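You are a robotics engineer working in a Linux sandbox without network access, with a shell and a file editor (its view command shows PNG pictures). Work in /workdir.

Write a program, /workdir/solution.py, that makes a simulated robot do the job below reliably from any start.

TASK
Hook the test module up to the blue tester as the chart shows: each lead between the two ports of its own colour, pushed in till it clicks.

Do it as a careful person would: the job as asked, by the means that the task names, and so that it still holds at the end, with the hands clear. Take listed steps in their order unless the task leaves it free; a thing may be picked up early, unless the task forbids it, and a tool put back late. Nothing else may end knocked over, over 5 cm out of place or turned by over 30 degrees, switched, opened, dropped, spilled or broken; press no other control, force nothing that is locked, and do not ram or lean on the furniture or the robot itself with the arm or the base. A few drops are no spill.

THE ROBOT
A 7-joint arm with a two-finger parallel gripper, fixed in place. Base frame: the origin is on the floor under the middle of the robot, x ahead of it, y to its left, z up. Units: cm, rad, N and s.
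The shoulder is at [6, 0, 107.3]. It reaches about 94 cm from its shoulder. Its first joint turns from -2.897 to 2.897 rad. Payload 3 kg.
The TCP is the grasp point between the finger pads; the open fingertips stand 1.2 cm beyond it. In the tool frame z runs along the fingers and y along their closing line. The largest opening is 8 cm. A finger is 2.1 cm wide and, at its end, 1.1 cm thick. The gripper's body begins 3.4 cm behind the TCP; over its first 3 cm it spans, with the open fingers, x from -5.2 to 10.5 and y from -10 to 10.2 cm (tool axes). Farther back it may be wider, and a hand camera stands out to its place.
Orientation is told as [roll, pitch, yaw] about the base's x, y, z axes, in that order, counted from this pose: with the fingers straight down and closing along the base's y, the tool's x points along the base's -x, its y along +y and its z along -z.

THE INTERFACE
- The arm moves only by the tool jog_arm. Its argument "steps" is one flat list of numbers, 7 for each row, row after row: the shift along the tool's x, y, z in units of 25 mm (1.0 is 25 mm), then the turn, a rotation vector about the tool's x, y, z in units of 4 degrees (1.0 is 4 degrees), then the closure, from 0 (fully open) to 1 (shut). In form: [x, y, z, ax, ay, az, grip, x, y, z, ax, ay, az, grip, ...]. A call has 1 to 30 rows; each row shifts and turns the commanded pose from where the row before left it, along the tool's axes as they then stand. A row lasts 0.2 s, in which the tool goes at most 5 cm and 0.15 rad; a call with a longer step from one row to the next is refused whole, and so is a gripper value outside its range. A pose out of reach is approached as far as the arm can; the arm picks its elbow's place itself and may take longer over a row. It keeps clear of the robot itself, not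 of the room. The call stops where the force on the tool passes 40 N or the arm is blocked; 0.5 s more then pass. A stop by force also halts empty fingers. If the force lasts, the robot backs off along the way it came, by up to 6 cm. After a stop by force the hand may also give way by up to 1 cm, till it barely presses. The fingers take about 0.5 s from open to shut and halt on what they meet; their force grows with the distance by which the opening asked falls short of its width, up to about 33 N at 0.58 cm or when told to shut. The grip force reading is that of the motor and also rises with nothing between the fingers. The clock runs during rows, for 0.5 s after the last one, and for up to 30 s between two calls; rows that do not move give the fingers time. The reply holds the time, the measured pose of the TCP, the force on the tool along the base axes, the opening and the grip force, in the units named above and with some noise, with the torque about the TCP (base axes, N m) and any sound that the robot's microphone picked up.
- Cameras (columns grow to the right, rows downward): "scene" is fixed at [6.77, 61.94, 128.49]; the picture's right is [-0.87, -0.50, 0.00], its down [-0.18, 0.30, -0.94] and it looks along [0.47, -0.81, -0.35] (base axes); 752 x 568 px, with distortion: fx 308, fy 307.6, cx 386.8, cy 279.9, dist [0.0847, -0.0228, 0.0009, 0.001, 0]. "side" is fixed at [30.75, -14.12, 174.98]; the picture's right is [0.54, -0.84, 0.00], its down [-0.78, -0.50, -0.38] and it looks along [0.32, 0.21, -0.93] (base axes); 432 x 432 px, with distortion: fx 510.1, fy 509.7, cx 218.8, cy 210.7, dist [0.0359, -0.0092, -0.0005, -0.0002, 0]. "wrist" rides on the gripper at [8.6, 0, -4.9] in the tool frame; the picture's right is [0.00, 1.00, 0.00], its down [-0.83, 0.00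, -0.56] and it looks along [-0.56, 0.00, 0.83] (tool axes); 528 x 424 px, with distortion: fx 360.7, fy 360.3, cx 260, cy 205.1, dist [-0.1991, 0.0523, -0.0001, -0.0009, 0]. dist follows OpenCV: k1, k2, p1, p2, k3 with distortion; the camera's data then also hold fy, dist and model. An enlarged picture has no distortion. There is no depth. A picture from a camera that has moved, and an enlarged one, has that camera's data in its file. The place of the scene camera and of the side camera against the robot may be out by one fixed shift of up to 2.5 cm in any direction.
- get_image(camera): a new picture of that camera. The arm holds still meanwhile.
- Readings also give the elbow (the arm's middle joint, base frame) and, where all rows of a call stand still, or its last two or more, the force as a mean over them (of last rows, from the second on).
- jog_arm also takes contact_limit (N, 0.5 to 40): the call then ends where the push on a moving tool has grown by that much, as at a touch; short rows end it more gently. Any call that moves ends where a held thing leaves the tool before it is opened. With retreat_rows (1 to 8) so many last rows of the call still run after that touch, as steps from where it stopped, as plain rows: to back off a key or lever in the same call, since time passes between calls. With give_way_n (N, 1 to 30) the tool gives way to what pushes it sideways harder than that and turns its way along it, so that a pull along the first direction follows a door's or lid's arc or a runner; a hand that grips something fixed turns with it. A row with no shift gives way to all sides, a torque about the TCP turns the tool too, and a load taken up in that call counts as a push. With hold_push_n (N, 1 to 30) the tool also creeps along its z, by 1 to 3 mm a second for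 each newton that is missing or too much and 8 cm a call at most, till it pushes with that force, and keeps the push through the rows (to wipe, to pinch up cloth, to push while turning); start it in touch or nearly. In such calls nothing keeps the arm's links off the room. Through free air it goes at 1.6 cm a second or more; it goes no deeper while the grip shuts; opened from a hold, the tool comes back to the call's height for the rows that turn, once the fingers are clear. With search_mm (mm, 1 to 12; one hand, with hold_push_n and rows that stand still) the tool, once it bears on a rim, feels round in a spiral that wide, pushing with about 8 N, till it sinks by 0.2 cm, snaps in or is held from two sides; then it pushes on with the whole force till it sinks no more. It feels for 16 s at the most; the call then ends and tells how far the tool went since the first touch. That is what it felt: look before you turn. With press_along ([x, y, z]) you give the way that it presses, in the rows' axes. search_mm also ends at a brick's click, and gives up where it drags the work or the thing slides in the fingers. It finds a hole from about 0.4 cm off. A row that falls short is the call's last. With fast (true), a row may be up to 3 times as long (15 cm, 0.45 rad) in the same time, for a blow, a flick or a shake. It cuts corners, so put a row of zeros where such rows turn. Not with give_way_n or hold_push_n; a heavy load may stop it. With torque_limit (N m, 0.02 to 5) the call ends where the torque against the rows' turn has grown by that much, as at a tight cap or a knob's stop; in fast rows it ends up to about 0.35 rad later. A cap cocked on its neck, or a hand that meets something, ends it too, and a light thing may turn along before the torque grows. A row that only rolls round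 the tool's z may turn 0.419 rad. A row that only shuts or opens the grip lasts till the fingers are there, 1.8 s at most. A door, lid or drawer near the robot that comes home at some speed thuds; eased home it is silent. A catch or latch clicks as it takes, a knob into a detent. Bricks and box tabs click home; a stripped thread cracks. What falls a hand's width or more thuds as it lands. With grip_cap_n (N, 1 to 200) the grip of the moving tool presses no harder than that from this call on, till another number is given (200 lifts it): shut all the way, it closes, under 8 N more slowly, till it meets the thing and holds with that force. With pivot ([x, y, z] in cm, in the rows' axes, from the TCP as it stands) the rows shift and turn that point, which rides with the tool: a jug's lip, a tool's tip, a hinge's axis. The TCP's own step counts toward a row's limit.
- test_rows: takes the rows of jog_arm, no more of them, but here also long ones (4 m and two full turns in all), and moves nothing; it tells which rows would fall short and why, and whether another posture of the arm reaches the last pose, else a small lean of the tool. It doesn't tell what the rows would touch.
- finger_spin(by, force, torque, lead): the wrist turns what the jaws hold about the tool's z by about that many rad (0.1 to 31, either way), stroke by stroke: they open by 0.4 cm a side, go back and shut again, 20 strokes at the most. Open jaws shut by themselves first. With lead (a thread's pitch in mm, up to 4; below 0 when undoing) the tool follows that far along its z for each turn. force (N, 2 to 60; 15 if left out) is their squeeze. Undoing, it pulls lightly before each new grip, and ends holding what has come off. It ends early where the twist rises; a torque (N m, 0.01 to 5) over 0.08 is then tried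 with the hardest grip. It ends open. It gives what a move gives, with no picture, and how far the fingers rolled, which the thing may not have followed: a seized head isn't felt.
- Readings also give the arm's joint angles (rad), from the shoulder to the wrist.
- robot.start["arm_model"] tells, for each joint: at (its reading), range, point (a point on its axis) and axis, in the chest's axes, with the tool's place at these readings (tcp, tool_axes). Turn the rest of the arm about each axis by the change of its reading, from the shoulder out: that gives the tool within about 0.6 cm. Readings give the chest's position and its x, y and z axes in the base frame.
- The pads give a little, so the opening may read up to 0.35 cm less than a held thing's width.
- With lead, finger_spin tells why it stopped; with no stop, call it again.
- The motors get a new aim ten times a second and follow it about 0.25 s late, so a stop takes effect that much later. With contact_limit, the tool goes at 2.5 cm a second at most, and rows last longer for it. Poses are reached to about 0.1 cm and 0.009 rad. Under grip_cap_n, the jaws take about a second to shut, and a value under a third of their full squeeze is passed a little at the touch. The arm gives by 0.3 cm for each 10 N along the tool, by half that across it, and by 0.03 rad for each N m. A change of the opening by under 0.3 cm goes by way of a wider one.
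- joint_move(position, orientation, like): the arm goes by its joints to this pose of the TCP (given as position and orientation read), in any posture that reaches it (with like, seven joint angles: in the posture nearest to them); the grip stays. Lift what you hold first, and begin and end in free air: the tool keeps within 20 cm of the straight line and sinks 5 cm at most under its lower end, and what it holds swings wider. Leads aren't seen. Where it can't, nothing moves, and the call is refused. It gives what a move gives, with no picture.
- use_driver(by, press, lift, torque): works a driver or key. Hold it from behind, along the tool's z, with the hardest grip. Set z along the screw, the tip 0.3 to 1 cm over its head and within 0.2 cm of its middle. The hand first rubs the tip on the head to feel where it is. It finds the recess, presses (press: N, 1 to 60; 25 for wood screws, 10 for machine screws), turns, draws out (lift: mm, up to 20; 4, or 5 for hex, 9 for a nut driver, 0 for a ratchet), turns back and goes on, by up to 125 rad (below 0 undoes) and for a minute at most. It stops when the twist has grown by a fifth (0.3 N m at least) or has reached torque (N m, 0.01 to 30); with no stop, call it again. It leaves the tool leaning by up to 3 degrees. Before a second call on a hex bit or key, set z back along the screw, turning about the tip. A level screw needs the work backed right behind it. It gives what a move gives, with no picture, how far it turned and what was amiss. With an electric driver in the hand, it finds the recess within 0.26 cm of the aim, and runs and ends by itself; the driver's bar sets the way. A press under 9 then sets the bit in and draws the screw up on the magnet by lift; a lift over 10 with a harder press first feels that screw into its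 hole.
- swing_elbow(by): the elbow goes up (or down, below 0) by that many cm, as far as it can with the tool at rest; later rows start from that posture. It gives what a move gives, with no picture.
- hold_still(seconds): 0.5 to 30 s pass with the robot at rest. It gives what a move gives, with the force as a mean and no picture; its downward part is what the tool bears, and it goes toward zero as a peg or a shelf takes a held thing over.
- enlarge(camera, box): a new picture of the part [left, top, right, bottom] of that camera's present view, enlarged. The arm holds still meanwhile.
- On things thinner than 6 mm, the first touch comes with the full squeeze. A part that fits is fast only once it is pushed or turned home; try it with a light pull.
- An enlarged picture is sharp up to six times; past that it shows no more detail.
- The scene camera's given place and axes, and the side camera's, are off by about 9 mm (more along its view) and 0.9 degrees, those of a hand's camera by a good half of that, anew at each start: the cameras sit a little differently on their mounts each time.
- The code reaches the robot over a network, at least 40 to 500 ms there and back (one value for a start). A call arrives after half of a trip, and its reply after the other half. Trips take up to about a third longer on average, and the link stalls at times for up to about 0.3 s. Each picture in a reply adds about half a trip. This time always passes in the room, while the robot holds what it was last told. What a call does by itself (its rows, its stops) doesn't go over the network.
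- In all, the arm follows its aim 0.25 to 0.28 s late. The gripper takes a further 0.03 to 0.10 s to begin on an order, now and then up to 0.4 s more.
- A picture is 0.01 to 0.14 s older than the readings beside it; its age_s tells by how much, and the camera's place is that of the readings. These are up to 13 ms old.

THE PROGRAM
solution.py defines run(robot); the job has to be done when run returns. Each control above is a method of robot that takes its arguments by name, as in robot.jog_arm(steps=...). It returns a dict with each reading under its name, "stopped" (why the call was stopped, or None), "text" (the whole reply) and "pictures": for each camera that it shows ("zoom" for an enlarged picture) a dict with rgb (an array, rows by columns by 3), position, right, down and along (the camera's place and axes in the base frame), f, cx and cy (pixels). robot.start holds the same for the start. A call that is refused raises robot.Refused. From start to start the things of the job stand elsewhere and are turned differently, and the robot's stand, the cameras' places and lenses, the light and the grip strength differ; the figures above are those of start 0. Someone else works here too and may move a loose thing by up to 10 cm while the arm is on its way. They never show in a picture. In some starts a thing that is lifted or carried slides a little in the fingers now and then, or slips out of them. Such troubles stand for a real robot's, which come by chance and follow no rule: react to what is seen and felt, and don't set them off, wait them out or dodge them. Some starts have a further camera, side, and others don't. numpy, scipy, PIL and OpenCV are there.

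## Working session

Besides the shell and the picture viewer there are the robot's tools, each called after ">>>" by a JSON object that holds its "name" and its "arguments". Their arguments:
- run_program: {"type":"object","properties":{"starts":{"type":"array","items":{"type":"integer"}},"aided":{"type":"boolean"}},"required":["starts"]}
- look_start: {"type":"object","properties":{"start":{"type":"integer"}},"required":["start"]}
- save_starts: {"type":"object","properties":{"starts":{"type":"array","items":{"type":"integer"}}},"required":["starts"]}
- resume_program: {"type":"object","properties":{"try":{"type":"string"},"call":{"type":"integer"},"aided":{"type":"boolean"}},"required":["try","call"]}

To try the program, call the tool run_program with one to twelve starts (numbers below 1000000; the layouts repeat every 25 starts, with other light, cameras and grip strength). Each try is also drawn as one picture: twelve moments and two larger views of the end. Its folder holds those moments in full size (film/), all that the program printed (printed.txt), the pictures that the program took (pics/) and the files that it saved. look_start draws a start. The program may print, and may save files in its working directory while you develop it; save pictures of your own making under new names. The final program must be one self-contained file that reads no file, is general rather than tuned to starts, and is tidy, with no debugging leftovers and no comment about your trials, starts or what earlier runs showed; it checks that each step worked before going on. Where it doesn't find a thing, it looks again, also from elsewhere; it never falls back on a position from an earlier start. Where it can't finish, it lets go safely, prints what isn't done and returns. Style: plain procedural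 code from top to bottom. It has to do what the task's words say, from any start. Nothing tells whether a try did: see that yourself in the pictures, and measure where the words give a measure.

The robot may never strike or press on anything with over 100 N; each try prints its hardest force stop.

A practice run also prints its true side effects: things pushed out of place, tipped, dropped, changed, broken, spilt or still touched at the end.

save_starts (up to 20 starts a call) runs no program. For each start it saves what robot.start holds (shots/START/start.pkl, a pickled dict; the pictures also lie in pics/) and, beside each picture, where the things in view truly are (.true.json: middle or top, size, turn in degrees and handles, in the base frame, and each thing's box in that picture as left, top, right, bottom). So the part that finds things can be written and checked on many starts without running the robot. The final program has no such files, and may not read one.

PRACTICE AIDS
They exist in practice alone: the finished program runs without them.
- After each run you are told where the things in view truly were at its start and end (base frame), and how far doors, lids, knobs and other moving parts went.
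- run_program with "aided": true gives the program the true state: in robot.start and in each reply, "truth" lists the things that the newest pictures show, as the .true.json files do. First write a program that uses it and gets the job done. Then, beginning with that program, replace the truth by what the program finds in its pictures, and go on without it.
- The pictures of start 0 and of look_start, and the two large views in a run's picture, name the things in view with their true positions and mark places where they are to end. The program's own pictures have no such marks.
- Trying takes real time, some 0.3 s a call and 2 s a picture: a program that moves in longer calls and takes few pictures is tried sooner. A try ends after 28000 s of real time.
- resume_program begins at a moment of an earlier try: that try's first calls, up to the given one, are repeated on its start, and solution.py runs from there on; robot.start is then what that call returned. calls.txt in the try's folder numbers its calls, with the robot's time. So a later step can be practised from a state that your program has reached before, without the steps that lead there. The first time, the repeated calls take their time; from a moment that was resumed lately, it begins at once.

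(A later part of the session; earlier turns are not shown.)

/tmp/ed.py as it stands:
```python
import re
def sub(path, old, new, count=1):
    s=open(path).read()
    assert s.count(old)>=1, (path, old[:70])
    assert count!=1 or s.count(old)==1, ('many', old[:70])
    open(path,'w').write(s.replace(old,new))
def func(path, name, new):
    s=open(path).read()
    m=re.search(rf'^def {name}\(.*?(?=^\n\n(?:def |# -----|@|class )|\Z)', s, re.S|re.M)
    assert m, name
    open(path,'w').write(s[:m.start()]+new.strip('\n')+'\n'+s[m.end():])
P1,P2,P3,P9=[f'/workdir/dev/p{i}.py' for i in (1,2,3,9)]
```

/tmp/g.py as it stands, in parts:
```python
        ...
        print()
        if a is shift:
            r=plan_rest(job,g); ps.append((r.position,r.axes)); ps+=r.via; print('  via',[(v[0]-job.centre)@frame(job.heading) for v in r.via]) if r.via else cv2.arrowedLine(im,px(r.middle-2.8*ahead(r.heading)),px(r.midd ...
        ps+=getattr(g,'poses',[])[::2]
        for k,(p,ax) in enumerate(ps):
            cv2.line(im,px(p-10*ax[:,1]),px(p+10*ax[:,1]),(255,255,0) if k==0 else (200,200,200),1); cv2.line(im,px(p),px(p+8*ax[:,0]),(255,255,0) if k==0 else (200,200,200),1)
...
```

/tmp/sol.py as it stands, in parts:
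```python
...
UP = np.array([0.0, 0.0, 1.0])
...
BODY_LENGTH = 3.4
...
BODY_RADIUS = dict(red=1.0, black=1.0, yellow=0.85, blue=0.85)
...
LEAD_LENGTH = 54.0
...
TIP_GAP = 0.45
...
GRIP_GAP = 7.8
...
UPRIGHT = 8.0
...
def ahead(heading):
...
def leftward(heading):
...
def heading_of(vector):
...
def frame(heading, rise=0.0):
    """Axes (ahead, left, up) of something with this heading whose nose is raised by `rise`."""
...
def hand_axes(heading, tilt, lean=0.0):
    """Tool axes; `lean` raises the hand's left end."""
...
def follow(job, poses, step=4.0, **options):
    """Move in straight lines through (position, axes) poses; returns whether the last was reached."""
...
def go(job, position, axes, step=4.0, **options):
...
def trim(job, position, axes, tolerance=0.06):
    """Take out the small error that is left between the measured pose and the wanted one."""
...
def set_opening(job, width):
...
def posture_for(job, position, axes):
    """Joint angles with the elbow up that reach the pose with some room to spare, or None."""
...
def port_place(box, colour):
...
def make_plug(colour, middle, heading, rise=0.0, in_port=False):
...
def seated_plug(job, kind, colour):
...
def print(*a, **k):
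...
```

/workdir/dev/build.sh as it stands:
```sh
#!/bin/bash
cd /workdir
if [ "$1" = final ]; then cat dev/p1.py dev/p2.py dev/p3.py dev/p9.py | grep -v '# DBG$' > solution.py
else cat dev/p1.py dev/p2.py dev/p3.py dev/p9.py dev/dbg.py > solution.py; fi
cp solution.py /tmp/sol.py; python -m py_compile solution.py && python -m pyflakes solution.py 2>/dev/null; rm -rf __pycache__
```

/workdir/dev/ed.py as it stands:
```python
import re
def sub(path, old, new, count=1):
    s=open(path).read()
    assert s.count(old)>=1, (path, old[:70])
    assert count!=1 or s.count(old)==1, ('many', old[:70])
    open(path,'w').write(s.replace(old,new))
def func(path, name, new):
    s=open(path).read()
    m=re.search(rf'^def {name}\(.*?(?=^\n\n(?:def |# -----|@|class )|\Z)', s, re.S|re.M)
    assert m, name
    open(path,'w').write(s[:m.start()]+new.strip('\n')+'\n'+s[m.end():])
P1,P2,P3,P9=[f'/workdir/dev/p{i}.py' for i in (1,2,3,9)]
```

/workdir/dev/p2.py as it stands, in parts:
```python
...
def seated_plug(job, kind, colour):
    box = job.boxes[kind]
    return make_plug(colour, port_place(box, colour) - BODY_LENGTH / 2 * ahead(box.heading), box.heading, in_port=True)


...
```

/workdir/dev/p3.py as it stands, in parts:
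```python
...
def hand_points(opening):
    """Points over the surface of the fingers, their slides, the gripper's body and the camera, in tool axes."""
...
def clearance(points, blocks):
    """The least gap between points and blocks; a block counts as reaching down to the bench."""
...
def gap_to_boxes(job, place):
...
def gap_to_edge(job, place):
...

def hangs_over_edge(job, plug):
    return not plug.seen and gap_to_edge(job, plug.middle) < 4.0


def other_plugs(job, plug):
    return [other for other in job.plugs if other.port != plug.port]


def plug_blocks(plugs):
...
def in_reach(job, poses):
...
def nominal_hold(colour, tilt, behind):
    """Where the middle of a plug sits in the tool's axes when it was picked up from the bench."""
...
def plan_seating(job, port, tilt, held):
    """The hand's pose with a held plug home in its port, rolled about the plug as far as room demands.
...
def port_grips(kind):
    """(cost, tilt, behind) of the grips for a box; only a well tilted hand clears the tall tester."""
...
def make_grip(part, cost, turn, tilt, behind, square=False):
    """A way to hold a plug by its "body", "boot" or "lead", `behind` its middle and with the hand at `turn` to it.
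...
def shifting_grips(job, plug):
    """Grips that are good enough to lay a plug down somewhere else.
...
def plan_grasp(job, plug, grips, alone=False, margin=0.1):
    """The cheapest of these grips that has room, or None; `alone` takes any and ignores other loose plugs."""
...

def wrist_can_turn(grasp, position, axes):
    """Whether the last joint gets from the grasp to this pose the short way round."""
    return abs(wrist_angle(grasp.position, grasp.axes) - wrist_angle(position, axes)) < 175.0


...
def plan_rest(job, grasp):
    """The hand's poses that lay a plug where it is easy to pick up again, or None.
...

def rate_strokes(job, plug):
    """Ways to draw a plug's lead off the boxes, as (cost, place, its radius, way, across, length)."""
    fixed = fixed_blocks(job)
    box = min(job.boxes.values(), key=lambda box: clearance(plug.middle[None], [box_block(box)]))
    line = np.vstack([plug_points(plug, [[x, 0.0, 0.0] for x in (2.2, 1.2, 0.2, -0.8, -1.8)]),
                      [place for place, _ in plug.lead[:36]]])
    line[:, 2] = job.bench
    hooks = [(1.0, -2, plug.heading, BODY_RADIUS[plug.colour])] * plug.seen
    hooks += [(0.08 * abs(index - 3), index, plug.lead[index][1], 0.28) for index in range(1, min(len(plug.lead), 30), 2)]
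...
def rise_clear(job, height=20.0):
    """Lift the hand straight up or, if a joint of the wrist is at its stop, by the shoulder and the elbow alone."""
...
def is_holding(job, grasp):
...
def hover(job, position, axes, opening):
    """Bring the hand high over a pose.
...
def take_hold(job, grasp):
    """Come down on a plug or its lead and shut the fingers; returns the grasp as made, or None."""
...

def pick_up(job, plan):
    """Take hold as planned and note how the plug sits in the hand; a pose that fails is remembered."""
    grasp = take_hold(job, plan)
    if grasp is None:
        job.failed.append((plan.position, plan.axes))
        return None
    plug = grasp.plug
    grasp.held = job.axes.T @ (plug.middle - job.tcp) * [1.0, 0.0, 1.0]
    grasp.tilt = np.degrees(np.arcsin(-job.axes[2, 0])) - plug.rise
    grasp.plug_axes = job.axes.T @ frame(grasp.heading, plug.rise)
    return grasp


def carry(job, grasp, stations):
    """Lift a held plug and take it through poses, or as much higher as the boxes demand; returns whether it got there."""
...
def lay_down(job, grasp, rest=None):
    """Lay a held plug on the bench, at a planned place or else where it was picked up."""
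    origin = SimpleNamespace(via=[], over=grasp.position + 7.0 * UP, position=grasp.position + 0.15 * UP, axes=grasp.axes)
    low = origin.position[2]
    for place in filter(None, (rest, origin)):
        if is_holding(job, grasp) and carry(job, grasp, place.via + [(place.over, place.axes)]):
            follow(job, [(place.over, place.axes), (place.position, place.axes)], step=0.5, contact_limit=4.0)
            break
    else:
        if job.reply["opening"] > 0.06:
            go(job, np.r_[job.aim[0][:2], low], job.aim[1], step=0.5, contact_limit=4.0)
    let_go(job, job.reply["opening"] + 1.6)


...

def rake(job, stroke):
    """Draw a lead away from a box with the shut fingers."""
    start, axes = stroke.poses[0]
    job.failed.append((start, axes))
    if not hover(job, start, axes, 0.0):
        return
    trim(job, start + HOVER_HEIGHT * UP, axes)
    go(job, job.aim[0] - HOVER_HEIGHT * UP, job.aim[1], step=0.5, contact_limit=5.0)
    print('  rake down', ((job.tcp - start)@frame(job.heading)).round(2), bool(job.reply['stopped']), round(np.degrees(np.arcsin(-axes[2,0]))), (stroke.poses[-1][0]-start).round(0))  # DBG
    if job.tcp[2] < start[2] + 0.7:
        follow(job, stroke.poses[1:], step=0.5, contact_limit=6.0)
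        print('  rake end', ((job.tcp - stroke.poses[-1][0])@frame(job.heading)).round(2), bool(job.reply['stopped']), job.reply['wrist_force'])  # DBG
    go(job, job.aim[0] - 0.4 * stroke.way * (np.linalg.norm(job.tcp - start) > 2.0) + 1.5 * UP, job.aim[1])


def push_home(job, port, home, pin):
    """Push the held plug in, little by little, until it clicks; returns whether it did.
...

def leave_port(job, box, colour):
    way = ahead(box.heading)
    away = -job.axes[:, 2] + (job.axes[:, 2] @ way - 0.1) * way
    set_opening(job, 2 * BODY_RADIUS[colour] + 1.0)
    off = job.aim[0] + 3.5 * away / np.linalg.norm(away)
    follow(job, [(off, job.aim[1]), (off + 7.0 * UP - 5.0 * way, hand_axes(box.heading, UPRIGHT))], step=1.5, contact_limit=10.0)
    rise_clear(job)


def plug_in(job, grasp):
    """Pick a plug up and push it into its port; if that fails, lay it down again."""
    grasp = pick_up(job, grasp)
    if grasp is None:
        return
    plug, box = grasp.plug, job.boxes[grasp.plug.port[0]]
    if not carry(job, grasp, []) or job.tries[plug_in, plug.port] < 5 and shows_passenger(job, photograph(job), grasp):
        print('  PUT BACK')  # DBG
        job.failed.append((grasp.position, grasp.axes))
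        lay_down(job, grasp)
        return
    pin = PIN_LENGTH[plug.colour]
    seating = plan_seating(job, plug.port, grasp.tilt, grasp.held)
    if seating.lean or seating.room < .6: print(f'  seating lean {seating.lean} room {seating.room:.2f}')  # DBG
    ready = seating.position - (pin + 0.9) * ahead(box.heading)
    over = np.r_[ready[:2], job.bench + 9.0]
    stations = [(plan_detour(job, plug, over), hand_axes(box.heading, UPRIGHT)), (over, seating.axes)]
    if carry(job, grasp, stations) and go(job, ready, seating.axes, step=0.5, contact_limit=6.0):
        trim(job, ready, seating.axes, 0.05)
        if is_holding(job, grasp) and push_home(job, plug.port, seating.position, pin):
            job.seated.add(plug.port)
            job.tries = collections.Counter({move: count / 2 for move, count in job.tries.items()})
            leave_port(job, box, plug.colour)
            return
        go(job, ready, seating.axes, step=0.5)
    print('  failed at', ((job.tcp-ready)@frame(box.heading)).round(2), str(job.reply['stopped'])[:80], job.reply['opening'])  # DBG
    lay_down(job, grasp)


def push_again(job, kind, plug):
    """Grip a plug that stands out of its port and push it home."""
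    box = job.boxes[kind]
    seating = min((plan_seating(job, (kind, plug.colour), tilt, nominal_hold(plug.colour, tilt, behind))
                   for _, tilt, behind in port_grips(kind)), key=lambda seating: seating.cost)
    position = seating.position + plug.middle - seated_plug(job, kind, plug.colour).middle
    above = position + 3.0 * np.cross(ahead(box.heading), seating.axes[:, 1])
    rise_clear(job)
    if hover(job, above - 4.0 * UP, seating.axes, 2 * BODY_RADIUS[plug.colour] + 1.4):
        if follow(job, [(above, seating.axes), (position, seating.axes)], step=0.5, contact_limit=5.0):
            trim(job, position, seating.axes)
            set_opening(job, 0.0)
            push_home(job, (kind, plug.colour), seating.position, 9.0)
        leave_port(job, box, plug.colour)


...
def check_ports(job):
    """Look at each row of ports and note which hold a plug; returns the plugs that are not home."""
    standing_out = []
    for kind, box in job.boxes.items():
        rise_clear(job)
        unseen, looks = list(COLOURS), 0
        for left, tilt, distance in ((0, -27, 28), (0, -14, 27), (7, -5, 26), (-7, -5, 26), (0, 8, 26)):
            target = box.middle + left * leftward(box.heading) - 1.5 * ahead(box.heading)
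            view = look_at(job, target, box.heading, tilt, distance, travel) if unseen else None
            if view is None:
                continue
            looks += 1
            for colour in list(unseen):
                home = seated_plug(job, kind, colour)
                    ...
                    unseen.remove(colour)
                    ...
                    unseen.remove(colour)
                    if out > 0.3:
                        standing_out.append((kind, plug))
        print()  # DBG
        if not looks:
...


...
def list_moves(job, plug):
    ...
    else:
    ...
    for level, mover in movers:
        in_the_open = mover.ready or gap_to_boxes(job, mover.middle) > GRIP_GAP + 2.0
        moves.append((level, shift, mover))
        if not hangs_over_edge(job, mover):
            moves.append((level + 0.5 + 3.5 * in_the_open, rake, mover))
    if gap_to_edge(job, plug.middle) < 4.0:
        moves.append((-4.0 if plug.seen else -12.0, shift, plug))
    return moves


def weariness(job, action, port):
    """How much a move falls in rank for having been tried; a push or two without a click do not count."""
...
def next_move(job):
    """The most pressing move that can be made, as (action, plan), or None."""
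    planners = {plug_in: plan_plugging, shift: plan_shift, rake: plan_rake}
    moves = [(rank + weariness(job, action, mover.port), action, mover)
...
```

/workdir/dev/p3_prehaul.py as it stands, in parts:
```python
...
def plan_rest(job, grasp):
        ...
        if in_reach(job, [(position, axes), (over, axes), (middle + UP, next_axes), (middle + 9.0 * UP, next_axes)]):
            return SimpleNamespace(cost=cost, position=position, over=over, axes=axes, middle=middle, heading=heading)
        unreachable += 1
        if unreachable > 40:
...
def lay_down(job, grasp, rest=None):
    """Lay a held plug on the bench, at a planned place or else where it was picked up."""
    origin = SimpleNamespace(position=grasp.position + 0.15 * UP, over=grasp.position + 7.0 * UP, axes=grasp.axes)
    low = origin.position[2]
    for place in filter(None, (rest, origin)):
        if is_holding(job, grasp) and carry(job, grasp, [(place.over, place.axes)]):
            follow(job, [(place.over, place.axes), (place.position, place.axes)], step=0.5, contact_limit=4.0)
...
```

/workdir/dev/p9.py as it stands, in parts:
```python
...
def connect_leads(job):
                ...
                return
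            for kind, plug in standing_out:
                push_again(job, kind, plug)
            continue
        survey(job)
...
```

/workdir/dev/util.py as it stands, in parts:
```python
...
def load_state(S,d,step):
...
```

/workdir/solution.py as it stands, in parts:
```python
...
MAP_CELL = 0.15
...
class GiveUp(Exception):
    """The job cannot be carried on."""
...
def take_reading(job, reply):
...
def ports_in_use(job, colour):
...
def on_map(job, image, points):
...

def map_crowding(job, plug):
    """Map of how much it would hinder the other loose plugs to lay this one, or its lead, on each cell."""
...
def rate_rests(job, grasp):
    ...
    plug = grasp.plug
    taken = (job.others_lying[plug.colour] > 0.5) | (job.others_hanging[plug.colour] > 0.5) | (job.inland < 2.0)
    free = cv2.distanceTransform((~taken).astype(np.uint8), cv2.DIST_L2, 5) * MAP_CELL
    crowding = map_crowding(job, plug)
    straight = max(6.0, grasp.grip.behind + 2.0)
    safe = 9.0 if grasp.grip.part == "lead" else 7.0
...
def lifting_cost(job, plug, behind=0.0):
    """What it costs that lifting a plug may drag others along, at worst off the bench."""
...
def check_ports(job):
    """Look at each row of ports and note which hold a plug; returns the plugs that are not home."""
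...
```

View /tmp/m.png

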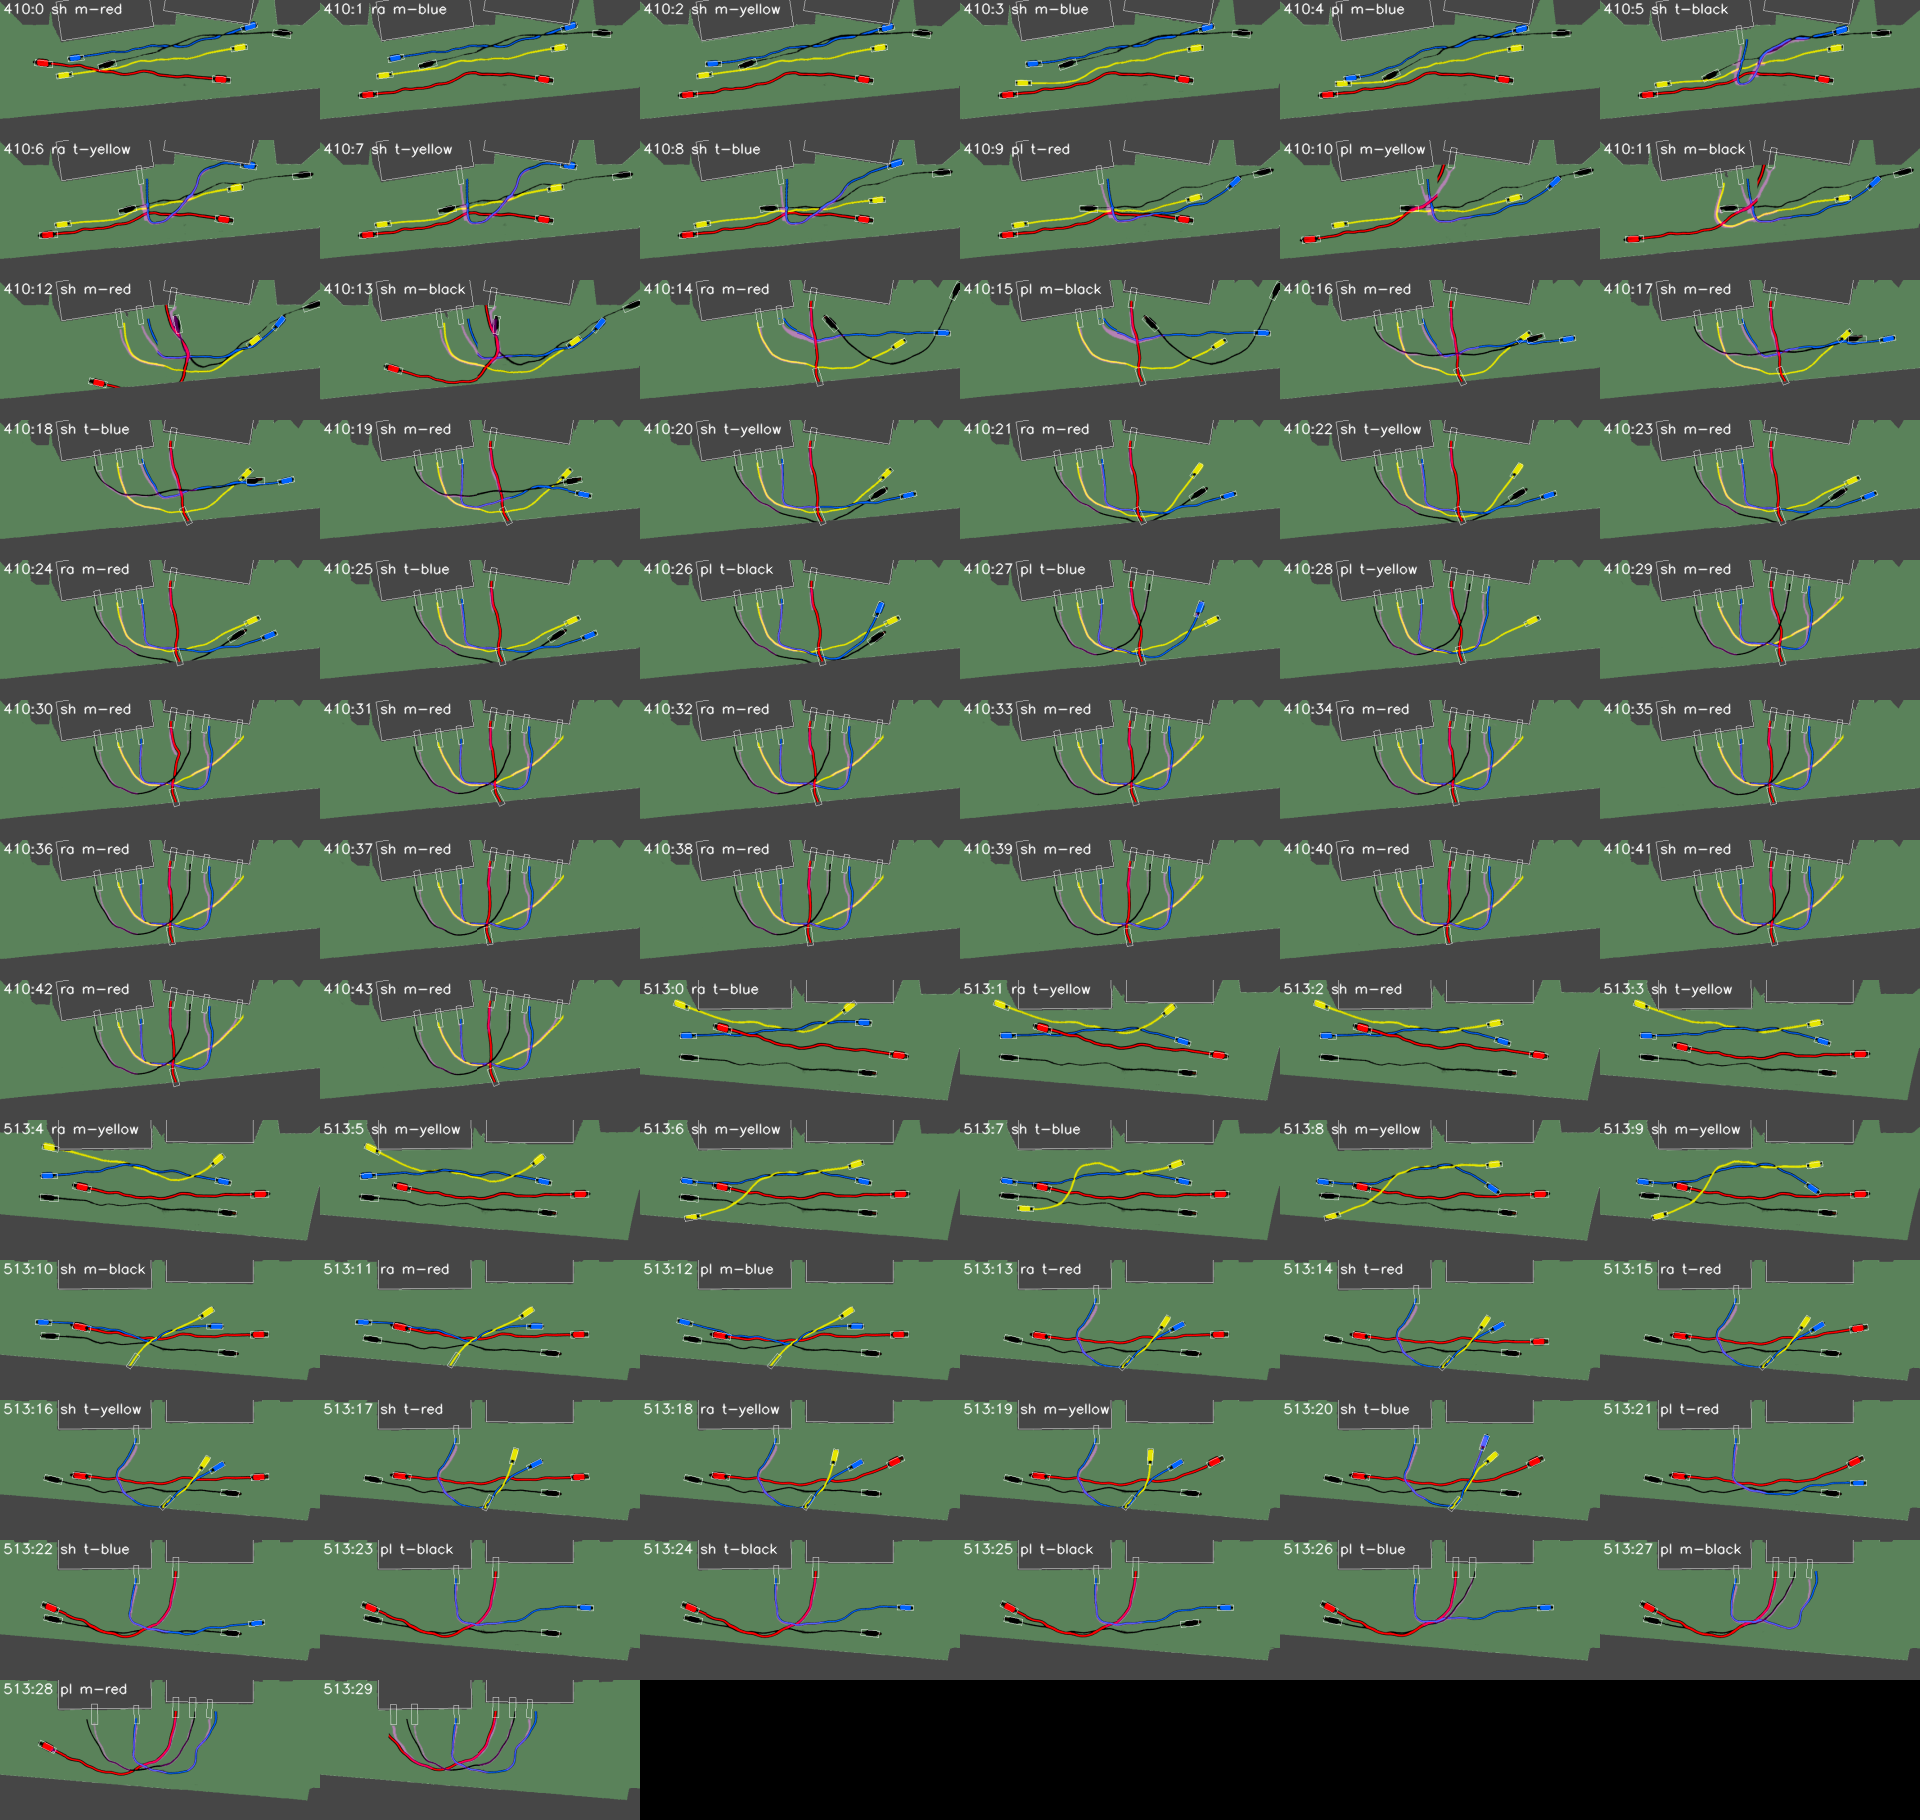

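```bash
cd /workdir; cp dev/p3_prehaul.py dev/p3.py; cat > /tmp/e8.py <<'EOF'
import sys; sys.path.insert(0,'/tmp')
from ed import *
sub(P3,'''def other_plugs(job, plug):''','''def hangs_over_edge(job, plug):
    return not plug.seen and gap_to_edge(job, plug.middle) < 4.0


def other_plugs(job, plug):''')
sub(P3,'''            return SimpleNamespace(cost=cost, position=position, over=over, axes=axes, middle=middle, heading=heading)
''','''            return SimpleNamespace(cost=cost, via=[], over=over, position=position, axes=axes)
''')
sub(P3,'''    origin = SimpleNamespace(position=grasp.position + 0.15 * UP, over=grasp.position + 7.0 * UP, axes=grasp.axes)
''','''    origin = SimpleNamespace(via=[], over=grasp.position + 7.0 * UP, position=grasp.position + 0.15 * UP, axes=grasp.axes)
''')
sub(P3,'''carry(job, grasp, [(place.over, place.axes)]):''','''carry(job, grasp, place.via + [(place.over, place.axes)]):''')
sub(P3,'''def wrist_can_turn(grasp''','''def plan_port_grasp(job, plug):
    """The grasp on a plug that is in its port."""
    grasps = []
    for _, tilt, behind in port_grips(plug.port[0]):
        seating = plan_seating(job, plug.port, tilt, nominal_hold(plug.colour, tilt, behind))
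        grasps.append(SimpleNamespace(cost=seating.cost, axes=seating.axes, home=seating.position, heading=plug.heading,
                                      position=seating.position + plug.middle - seated_plug(job, *plug.port).middle,
                                      opening=2 * BODY_RADIUS[plug.colour] + 1.4, plug=plug,
                                      grip=make_grip("body", 0.0, 0, tilt, behind)))
    return min(grasps, key=lambda grasp: grasp.cost)


def wrist_can_turn(grasp''')
sub(P3,'''def rate_strokes(job, plug):''','''def plan_laying_out(job, plug):
    """A grasp on one end of a lead, with the poses that lift all of it and lay it along the boxes again; or None."""
    if plug.in_port:
        grasps = [plan_port_grasp(job, plug)]
    else:
        grips = [grip for grip in shifting_grips(job, plug) if grip.behind < 9.0]
        grasps = [plan_grasp(job, plug, [grip for grip in grips if (abs(grip.turn) > 90) == flip]) for flip in (False, True)]
    heading = job.heading + 90.0 * np.sign((job.boxes[plug.port[0]].middle - job.centre) @ leftward(job.heading))
    way, others = ahead(heading), [other for other in job.plugs if other.colour != plug.colour]
    lines = []
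    for back, out in itertools.product((12.0, 14.0, 16.0, 18.0, 20.0), (20.0, 24.0, 28.0, 32.0, 36.0)):
        near = job.centre - back * ahead(job.heading) + out * way
        ends = [near, near - LEAD_LENGTH * way]
        lines.append((sum(max(0.0, 12.0 - gap_to_edge(job, end)) + max(0.0, 11.0 - gap_to_boxes(job, end))
                          + max(0.0, 6.0 - clearance(end[None], plug_blocks(others))) for end in ends), near))
    for grasp in sorted(filter(None, grasps), key=lambda grasp: grasp.cost):
        axes = frame(heading - grasp.heading) @ grasp.axes
        low = -(hand_points(2.0) @ axes.T)[:, 2].min() + TIP_GAP
        for cost, near in sorted(lines, key=lambda line: line[0]):
            position, top = near + low * UP, near - (LEAD_LENGTH - 9.0) * way + (LEAD_LENGTH + 2.0) * UP
            poses = [(grasp.position + 30.0 * UP, grasp.axes), (top, axes), (position + 6.0 * UP, axes), (position, axes)]
            if wrist_can_turn(grasp, top, axes) and wrist_can_turn(grasp, position, axes) and in_reach(job, poses):
                grasp.cost += 0.2 * cost
                grasp.rest = SimpleNamespace(via=poses[:2], over=poses[2][0], position=position, axes=axes)
                return grasp
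    return None


def rate_strokes(job, plug):''')
sub(P3,'''def pick_up(job, plan):''','''def take_hold_in_port(job, grasp):
    """Come down on a plug that is in its port and shut the fingers; returns the grasp, or None."""
    above = grasp.position + 3.0 * np.cross(ahead(grasp.heading), grasp.axes[:, 1])
    rise_clear(job)
    if not hover(job, above - 4.0 * UP, grasp.axes, grasp.opening):
        return None
    if follow(job, [(above, grasp.axes), (grasp.position, grasp.axes)], step=0.5, contact_limit=5.0):
        trim(job, grasp.position, grasp.axes)
        set_opening(job, 0.0)
        print(f'  port grip {job.reply["opening"]} F{job.reply["wrist_force"]}')  # DBG
        if is_holding(job, grasp):
            return grasp
    leave_port(job, grasp.plug.port)
    return None


def pick_up(job, plan):''')
sub(P3,'''    grasp = take_hold(job, plan)
''','''    grasp = take_hold_in_port(job, plan) if plan.plug.in_port else take_hold(job, plan)
''')
sub(P3,'''def rake(job, stroke):''','''def lay_out(job, plan):
    """Fetch a plug that is out of sight: lift its whole lead by the other end, unplugged if need be, and lay it down."""
    grasp = pick_up(job, plan)
    if grasp is None:
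        return
    if grasp.plug.in_port:
        way = ahead(grasp.heading)
        go(job, job.aim[0] - 3.0 * way, job.aim[1], step=0.3)
        print(f'  pulled out {job.reply["opening"]} F{job.reply["wrist_force"]}')  # DBG
        job.seated.discard(grasp.plug.port)
        job.nudged.add(grasp.plug.port[0])
        grasp.position = np.r_[(grasp.position - 10.0 * way)[:2], plan.rest.position[2]]
    lay_down(job, grasp, plan.rest)


def rake(job, stroke):''')
func(P3,'leave_port','''
def leave_port(job, port):
    heading = job.boxes[port[0]].heading
    way = ahead(heading)
    away = -job.axes[:, 2] + (job.axes[:, 2] @ way - 0.1) * way
    set_opening(job, 2 * BODY_RADIUS[port[1]] + 1.0)
    off = job.aim[0] + 3.5 * away / np.linalg.norm(away)
    follow(job, [(off, job.aim[1]), (off + 7.0 * UP - 5.0 * way, hand_axes(heading, UPRIGHT))], step=1.5, contact_limit=10.0)
    rise_clear(job)
''')
sub(P3,'''            leave_port(job, box, plug.colour)
            return
''','''            leave_port(job, plug.port)
            return
''')
func(P3,'push_again','''
def push_again(job, plug):
    """Grip a plug that stands out of its port and push it home."""
    grasp = take_hold_in_port(job, plan_port_grasp(job, plug))
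    if grasp:
        push_home(job, plug.port, grasp.home, 9.0)
        leave_port(job, plug.port)
''')
sub(P3,'''                    if out > 0.3:
                        standing_out.append((kind, plug))
''','''                    plug.port = home.port
                    standing_out += [plug] * bool(out > 0.3)
''')
sub(P9,'''            for kind, plug in standing_out:
                push_again(job, kind, plug)
''','''            for plug in standing_out:
                push_again(job, plug)
''')
sub(P2,'''    return make_plug(colour, port_place(box, colour) - BODY_LENGTH / 2 * ahead(box.heading), box.heading, in_port=True)
''','''    plug = make_plug(colour, port_place(box, colour) - BODY_LENGTH / 2 * ahead(box.heading), box.heading, in_port=True)
    plug.port = (kind, colour)
    return plug
''')
sub(P3,'''        in_the_open = mover.ready or gap_to_boxes(job, mover.middle) > GRIP_GAP + 2.0
        moves += [(level, shift, mover), (level + 0.5 + 3.5 * in_the_open, rake, mover)]
    if gap_to_edge(job, plug.middle) < 4.0:
        moves.append((-4.0, shift, plug))
    return moves
''','''        in_the_open = mover.ready or gap_to_boxes(job, mover.middle) > GRIP_GAP + 2.0
        moves += [(level, shift, mover), (level + 0.5 + 3.5 * in_the_open, rake, mover)]
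    if gap_to_edge(job, plug.middle) < 4.0:
        moves.append((-4.0, shift, plug))
    if not plug.seen:
        far_ends = others + [seated_plug(job, *port) for port in job.seated]
        moves += [(-12.0 if hangs_over_edge(job, plug) else rank + 12.0, lay_out, end)
                  for end in far_ends if end.colour == plug.colour]
    return [move for move in moves if not hangs_over_edge(job, move[2])]
''')
sub(P3,'''rake: plan_rake}''','''rake: plan_rake, lay_out: plan_laying_out}''')
EOF
python /tmp/e8.py; dev/build.sh
python - <<'EOF'
s=open('/tmp/g.py').read()
import re
a=s.index("        if a is shift:"); b=s.index("        ps+=getattr(g,'poses'")
s=s[:a]+'''        if a is shift:
            r=plan_rest(job,g); ps.append((r.position,r.axes)); h=heading_of(r.axes@g.axes.T@ahead(g.heading)); m0=r.position+g.grip.behind*ahead(h); cv2.arrowedLine(im,px(m0-2.8*ahead(h)),px(m0+2.8*ahead(h)),(255,0,255),3,tipLength=.3)
        if a is lay_out: ps+=g.rest.via[1:]+[(g.rest.position,g.rest.axes)]
'''+s[b:]
open('/tmp/g.py','w').write(s)
EOF
python /tmp/g.py 023-609:20 023-609:30 020-410:14 020-410:29 021-513:10 021-513:13
```

```text
   la m-yellow -12.0+0.2
023_start609 20 lay_out ('module', 'yellow') 0.1s body 1 0 20.0 3.0999999999999996
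   la m-yellow -12.0+0.0
023_start609 30 lay_out ('module', 'yellow') 0.0s body 1 0 20.0 3.0999999999999996
   la t-red -12.0+inf   pl m-black 0.0+0.0
020_start410 14 plug_in ('module', 'black') 0.2s body 1 0 20.0 3.8
   la t-red -12.0+2.4
020_start410 29 lay_out ('tester', 'red') 0.0s body 1 0 30.0 3.4
   la t-yellow -12.0+1.0
021_start513 10 lay_out ('tester', 'yellow') 0.1s body 0 15 4.0 4.1
   la t-yellow -12.0+1.6
021_start513 13 lay_out ('tester', 'yellow') 0.2s body 1 0 4.0 2.6
```

View /tmp/m.png

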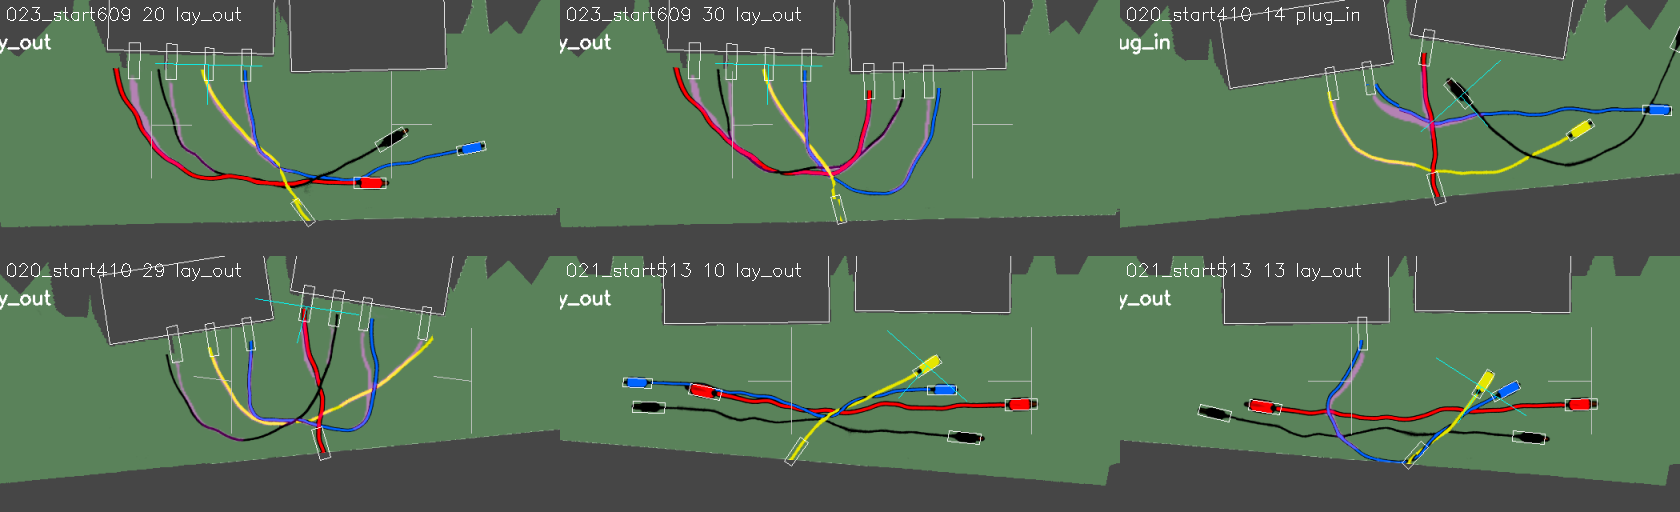

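```bash
cd /workdir; cat > /tmp/t8.py <<'EOF'
import sys,time; sys.path.insert(0,'dev'); sys.path.insert(0,'/tmp')
from util import *; import sol as S; from sol import *
job=load_state(S,'runs/020_start410',14)
plug=seated_plug(job,'tester','red'); g=plan_port_grasp(job,plug); print(g.position,g.cost)
heading=job.heading-90; way=ahead(heading); axes=frame(heading-g.heading)@g.axes
for back,out in ((12,20),(12,28),(12,36),(16,28)):
    near=job.centre-back*ahead(job.heading)+out*way
    for H in (56,48):
        top=near-45*way+H*UP; pos=near+1.8*UP
        print(back,out,H,[posture_for(job,*p) is not None for p in [(g.position+30*UP,g.axes),(top,axes),(pos+6*UP,axes),(pos,axes)]],wrist_can_turn(g,top,axes),wrist_can_turn(g,pos,axes),top.round(),pos.round())
EOF
python /tmp/t8.py
```

```text
[42.25737883 54.56779052 79.81933231] 0.36
12 20 56 [True, False, True, True] False True [ 12.  69. 130.] [41. 34. 76.]
12 20 48 [True, False, True, True] False True [ 12.  69. 122.] [41. 34. 76.]
12 28 56 [True, False, True, True] True True [ 17.  63. 130.] [46. 28. 76.]
12 28 48 [True, False, True, True] True True [ 17.  63. 122.] [46. 28. 76.]
12 36 56 [True, False, True, True] True True [ 22.  57. 130.] [51. 22. 76.]
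12 36 48 [True, False, True, True] True True [ 22.  57. 122.] [51. 22. 76.]
16 28 56 [True, False, True, True] True True [ 14.  60. 130.] [43. 26. 76.]
16 28 48 [True, False, True, True] True True [ 14.  60. 122.] [43. 26. 76.]
```

```bash
cd /workdir; cat > /tmp/e9.py <<'EOF'
import sys; sys.path.insert(0,'/tmp')
from ed import *
func(P3,'plan_laying_out','''
def plan_laying_out(job, plug):
    """A grasp on one end of a lead, with the poses that lift all of it and lay it along the boxes again; or None."""
    if plug.in_port:
        grasps = [plan_port_grasp(job, plug)]
    else:
        grips = [grip for grip in shifting_grips(job, plug) if grip.behind < 9.0]
        grasps = [plan_grasp(job, plug, [grip for grip in grips if (abs(grip.turn) > 90) == flip]) for flip in (False, True)]
    heading = job.heading + 90.0 * np.sign((job.boxes[plug.port[0]].middle - job.centre) @ leftward(job.heading))
    way, free = ahead(heading), map_free_room(job, plug.colour)
    lines = []
    for back, out in itertools.product(np.arange(11.0, 23.0, 2.0), np.arange(16.0, 44.0, 3.0)):
        near = job.centre - back * ahead(job.heading) + out * way
        ends = [near, near - 3.0 * way, near - LEAD_LENGTH * way]
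        room = [[gap_to_edge(job, end) - 11.0, gap_to_boxes(job, end) - 11.0, on_map(job, free, [end])[0] - 5.0] for end in ends]
        lines.append((-np.minimum(room, 0.0).sum() + 0.05 * abs(out - 28.0), near))
    for grasp in sorted(filter(None, grasps), key=lambda grasp: grasp.cost):
        axes = frame(heading - grasp.heading) @ grasp.axes
        upright = hand_axes(heading_of(axes[:, 1]) - 90.0, 0.0)
        low = TIP_GAP - (hand_points(2.0) @ axes.T)[:, 2].min()
        for cost, near in sorted(lines, key=lambda line: line[0]):
            position, top = near + low * UP, near - (LEAD_LENGTH - 9.0) * way + (LEAD_LENGTH + 2.0) * UP
            poses = [(grasp.position + 25.0 * UP, grasp.axes), (top, upright), (position + 6.0 * UP, axes), (position, axes)]
            if wrist_can_turn(grasp, top, axes) and wrist_can_turn(grasp, position, axes) and in_reach(job, poses):
                grasp.cost += 0.2 * cost
                grasp.rest = SimpleNamespace(via=poses[:2], over=poses[2][0], position=position, axes=axes)
                return grasp
    return None
''')
sub(P3,'''    taken = (job.others_lying[plug.colour] > 0.5) | (job.others_hanging[plug.colour] > 0.5) | (job.inland < 2.0)
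    free = cv2.distanceTransform((~taken).astype(np.uint8), cv2.DIST_L2, 5) * MAP_CELL
    crowding = map_crowding(job, plug)
''','''    free, crowding = map_free_room(job, plug.colour), map_crowding(job, plug)
''')
sub(P3,'''def map_crowding(job, plug):''','''def map_free_room(job, colour):
    """Map of how far each cell is from the leads of other colours and from the edge of the bench."""
    taken = (job.others_lying[colour] > 0.5) | (job.others_hanging[colour] > 0.5) | (job.inland < 2.0)
    return cv2.distanceTransform((~taken).astype(np.uint8), cv2.DIST_L2, 5) * MAP_CELL


def map_crowding(job, plug):''')
EOF
python /tmp/e9.py; dev/build.sh; python /tmp/g.py 023-609:20 023-609:30 020-410:14 020-410:29 021-513:10 021-513:13
cat > dev/stage.py <<'EOF'


_next_move = next_move
def next_move(job):
    """staged: once two module plugs are in, hang one of their far ends over the edge"""
    if len(job.seated) >= 2 and not getattr(job, 'staged', 0):
        for plug in job.plugs:
            if plug.seen and ports_in_use(job, plug.colour):
                g = plan_grasp(job, plug, [x for x in shifting_grips(job, plug) if x.part == 'body' and abs(x.turn) < 90])
                if g and lifting_cost(job, plug) < 2:
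                    return hang, g
    if getattr(job, 'staged', 0) and not getattr(job, 'pushed', 0) and all(p.seen for p in job.plugs) and len(job.seated) >= 3:
        job.pushed = 1
        port = sorted(job.seated)[0]
        g = take_hold_in_port(job, plan_port_grasp(job, seated_plug(job, *port)))
        if g:
            for k in range(6):
                go(job, job.aim[0] - 0.12 * ahead(g.heading), job.aim[1]); print('  pull', job.reply['wrist_force'], [l for l in job.reply['text'].splitlines() if l.startswith('heard')])
            leave_port(job, port)
        for plug in check_ports(job):
            push_again(job, plug)
        check_ports(job)
        raise GiveUp('staged test over')
    return _next_move(job)
def hang(job, g):
    g = pick_up(job, g)
    if not g: return
    a = ports_in_use(job, g.plug.colour)[0]
    side = leftward(job.heading) * np.sign((g.plug.middle - a) @ leftward(job.heading))
    p = a + 24 * side; p[2] = job.bench + 4
    while gap_to_edge(job, p) > 0: p = p - ahead(job.heading)
    p = p - 5 * ahead(job.heading)
    print('  hang', carry(job, g, [(p + 4 * UP, g.axes), (p, g.axes)]), p)
    set_opening(job, 5.0); take_reading(job, job.robot.hold_still(seconds=3)); job.staged = 1
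    rise_clear(job)
EOF
cat dev/stage.py >> solution.py
```

```text
   la m-yellow -12.0+0.2
023_start609 20 lay_out ('module', 'yellow') 0.1s body 1 0 20.0 3.0999999999999996
   la m-yellow -12.0+0.0
023_start609 30 lay_out ('module', 'yellow') 0.1s body 1 0 20.0 3.0999999999999996
   la t-red -12.0+2.3
020_start410 14 lay_out ('tester', 'red') 0.1s body 1 0 30.0 3.4
   la t-red -12.0+2.7
020_start410 29 lay_out ('tester', 'red') 0.1s body 1 0 30.0 3.4
   la t-yellow -12.0+0.8
021_start513 10 lay_out ('tester', 'yellow') 0.2s body 0 15 4.0 4.1
   la t-yellow -12.0+1.5
021_start513 13 lay_out ('tester', 'yellow') 0.2s body 1 0 4.0 2.6
```

>>> {"name": "run_program", "arguments": {"starts": [3,7,14]}}

```text
start 3: the program ran to its end; ended at 764 s after 365 calls; force stops 0; side effects: rig yellow lead module on the floor; rig yellow lead tester on the floor; picture: runs/024_start3/film.png
truly, at the start (base frame, cm): red lead middle [43.3, -15.6, 74.4]; red plug middle [63.9, 5.9, 75.0], turned 131.0 degrees; red plug middle [22.7, -37.2, 75.0], turned 133.0 degrees; black lead middle [37.3, -25.4, 74.4]; black plug middle [58.9, -4.9, 75.0], turned 128.0 degrees; black plug middle [15.8, -46.1, 75.0], turned 129.0 degrees; yellow lead middle [37.5, -35.2, 74.4]; yellow plug middle [60.3, -17.0, 74.9], turned -147.0 degrees; yellow plug middle [15.9, -55.3, 74.8], turned -47.0 degrees; blue lead middle [47.9, -25.7, 74.4]; blue plug middle [67.4, -3.8, 74.8], turned -37.0 degrees; blue plug middle [30.8, -49.3, 74.8], turned -23.0 degrees; blue tester middle [43.7, -51.0, 80.5], turned -137.0 degrees
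truly, at the end (base frame, cm): red lead middle [46.3, -18.1, 75.3]; red plug middle [71.4, -15.6, 78.7], turned -55.0 degrees; red plug middle [23.6, -36.1, 75.0], turned 77.0 degrees; black lead middle [41.7, -23.1, 75.2]; black plug middle [65.7, -19.7, 78.8], turned -28.0 degrees; black plug middle [20.2, -42.4, 75.0], turned 130.0 degrees; yellow lead middle [48.9, -2.4, 0.6]; yellow plug middle [32.3, 9.5, 0.8], turned -73.0 degrees; yellow plug middle [42.3, -3.2, 0.8], turned -176.0 degrees; blue lead middle [36.0, -21.8, 75.2]; blue plug middle [54.8, -28.3, 78.8], turned -80.0 degrees; blue plug middle [29.6, -41.1, 74.9], turned -82.0 degrees; blue tester middle [43.7, -51.0, 80.5], turned -137.0 degrees; wiring chart middle [68.6, -62.1, 87.3], turned -141.0 degrees; test module middle [68.1, -28.3, 78.4], turned -142.0 degrees
NOT done staged test over ['yellow in the module', 'red in the tester', 'black in the tester', 'blue in the tester', 'yellow in the tester']

start 7: the program ran to its end; ended at 640 s after 357 calls; force stops 1, the hardest at 40 N; side effects: none; picture: runs/024_start7/film.png
truly, at the start (base frame, cm): red lead middle [25.2, 34.0, 74.4]; red plug middle [4.8, 55.6, 75.0], turned -142.0 degrees; red plug middle [45.7, 12.3, 75.0], turned -140.0 degrees; black lead middle [21.9, 41.7, 74.4]; black plug middle [1.9, 63.8, 75.0], turned -143.0 degrees; black plug middle [42.0, 19.7, 75.0], turned -143.0 degrees; yellow lead middle [30.5, 38.4, 74.3]; yellow plug middle [12.7, 61.9, 74.8], turned 39.0 degrees; yellow plug middle [48.5, 15.0, 74.8], turned 39.0 degrees; blue lead middle [38.3, 42.8, 74.3]; blue plug middle [20.2, 66.1, 74.8], turned 40.0 degrees; blue plug middle [56.4, 19.5, 74.8], turned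 40.0 degrees; blue tester middle [53.8, 47.0, 80.5], turned -42.0 degrees
truly, at the end (base frame, cm): red lead middle [25.3, 34.0, 74.4]; red plug middle [4.8, 55.6, 75.0], turned -159.0 degrees; red plug middle [45.8, 12.3, 75.0], turned -151.0 degrees; black lead middle [26.3, 43.2, 75.3]; black plug middle [23.4, 69.2, 78.8], turned 115.0 degrees; black plug middle [42.1, 18.5, 75.0], turned -151.0 degrees; yellow lead middle [32.5, 39.2, 75.0]; yellow plug middle [28.8, 64.7, 78.7], turned 69.0 degrees; yellow plug middle [48.4, 15.0, 74.9], turned 124.0 degrees; blue lead middle [35.1, 39.3, 75.2]; blue plug middle [34.0, 60.2, 78.9], turned -50.0 degrees; blue plug middle [45.3, 16.7, 75.4], turned 165.0 degrees; test module middle [31.4, 73.3, 78.4], turned -40.0 degrees; blue tester middle [53.8, 47.0, 80.5], turned -42.0 degrees; wiring chart middle [62.5, 71.2, 87.3], turned -40.0 degrees
NOT done staged test over ['red in the module', 'red in the tester', 'black in the tester', 'blue in the tester', 'yellow in the tester']

start 14: the program ran to its end; ended at 1082 s after 498 calls; force stops 0; side effects: rig red lead module on the floor; rig red lead tester on the floor; picture: runs/024_start14/film.png
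truly, at the start (base frame, cm): red lead middle [51.3, 9.7, 74.6]; red plug middle [49.8, 39.4, 75.0], turned 172.0 degrees; red plug middle [52.7, -20.1, 75.0], turned 4.0 degrees; black lead middle [50.5, -2.7, 74.6]; black plug middle [48.5, 26.9, 75.0], turned 175.0 degrees; black plug middle [51.8, -32.3, 75.0], turned 159.0 degrees; yellow lead middle [65.7, 21.5, 74.3]; yellow plug middle [68.9, 50.8, 74.8], turned -2.0 degrees; yellow plug middle [64.3, -7.9, 74.8], turned 2.0 degrees; blue lead middle [67.1, 0.7, 74.4]; blue plug middle [65.1, 30.1, 74.9], turned -83.0 degrees; blue plug middle [68.5, -28.8, 74.8], turned 4.0 degrees
truly, at the end (base frame, cm): red lead middle [44.0, 42.2, 0.6]; red plug middle [24.4, 30.6, 1.0], turned 146.0 degrees; red plug middle [56.4, 26.1, 1.0], turned -178.0 degrees; black lead middle [60.7, 11.1, 75.2]; black plug middle [72.7, 32.3, 78.8], turned -16.0 degrees; black plug middle [65.6, -16.8, 75.0], turned -165.0 degrees; yellow lead middle [63.8, 15.1, 75.3]; yellow plug middle [73.5, 25.4, 78.9], turned -154.0 degrees; yellow plug middle [64.1, -9.0, 75.0], turned 160.0 degrees; blue lead middle [66.9, -3.6, 75.3]; blue plug middle [74.4, 18.4, 78.8], turned -81.0 degrees; blue plug middle [74.4, -31.2, 74.8], turned -156.0 degrees; blue tester middle [77.9, -4.7, 80.5], turned -92.0 degrees; test module middle [81.3, 29.9, 78.4], turned -83.0 degrees; wiring chart middle [103.8, 17.6, 87.3], turned -94.0 degrees
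NOT done staged test over ['red in the module', 'red in the tester', 'black in the tester', 'blue in the tester', 'yellow in the tester']
```

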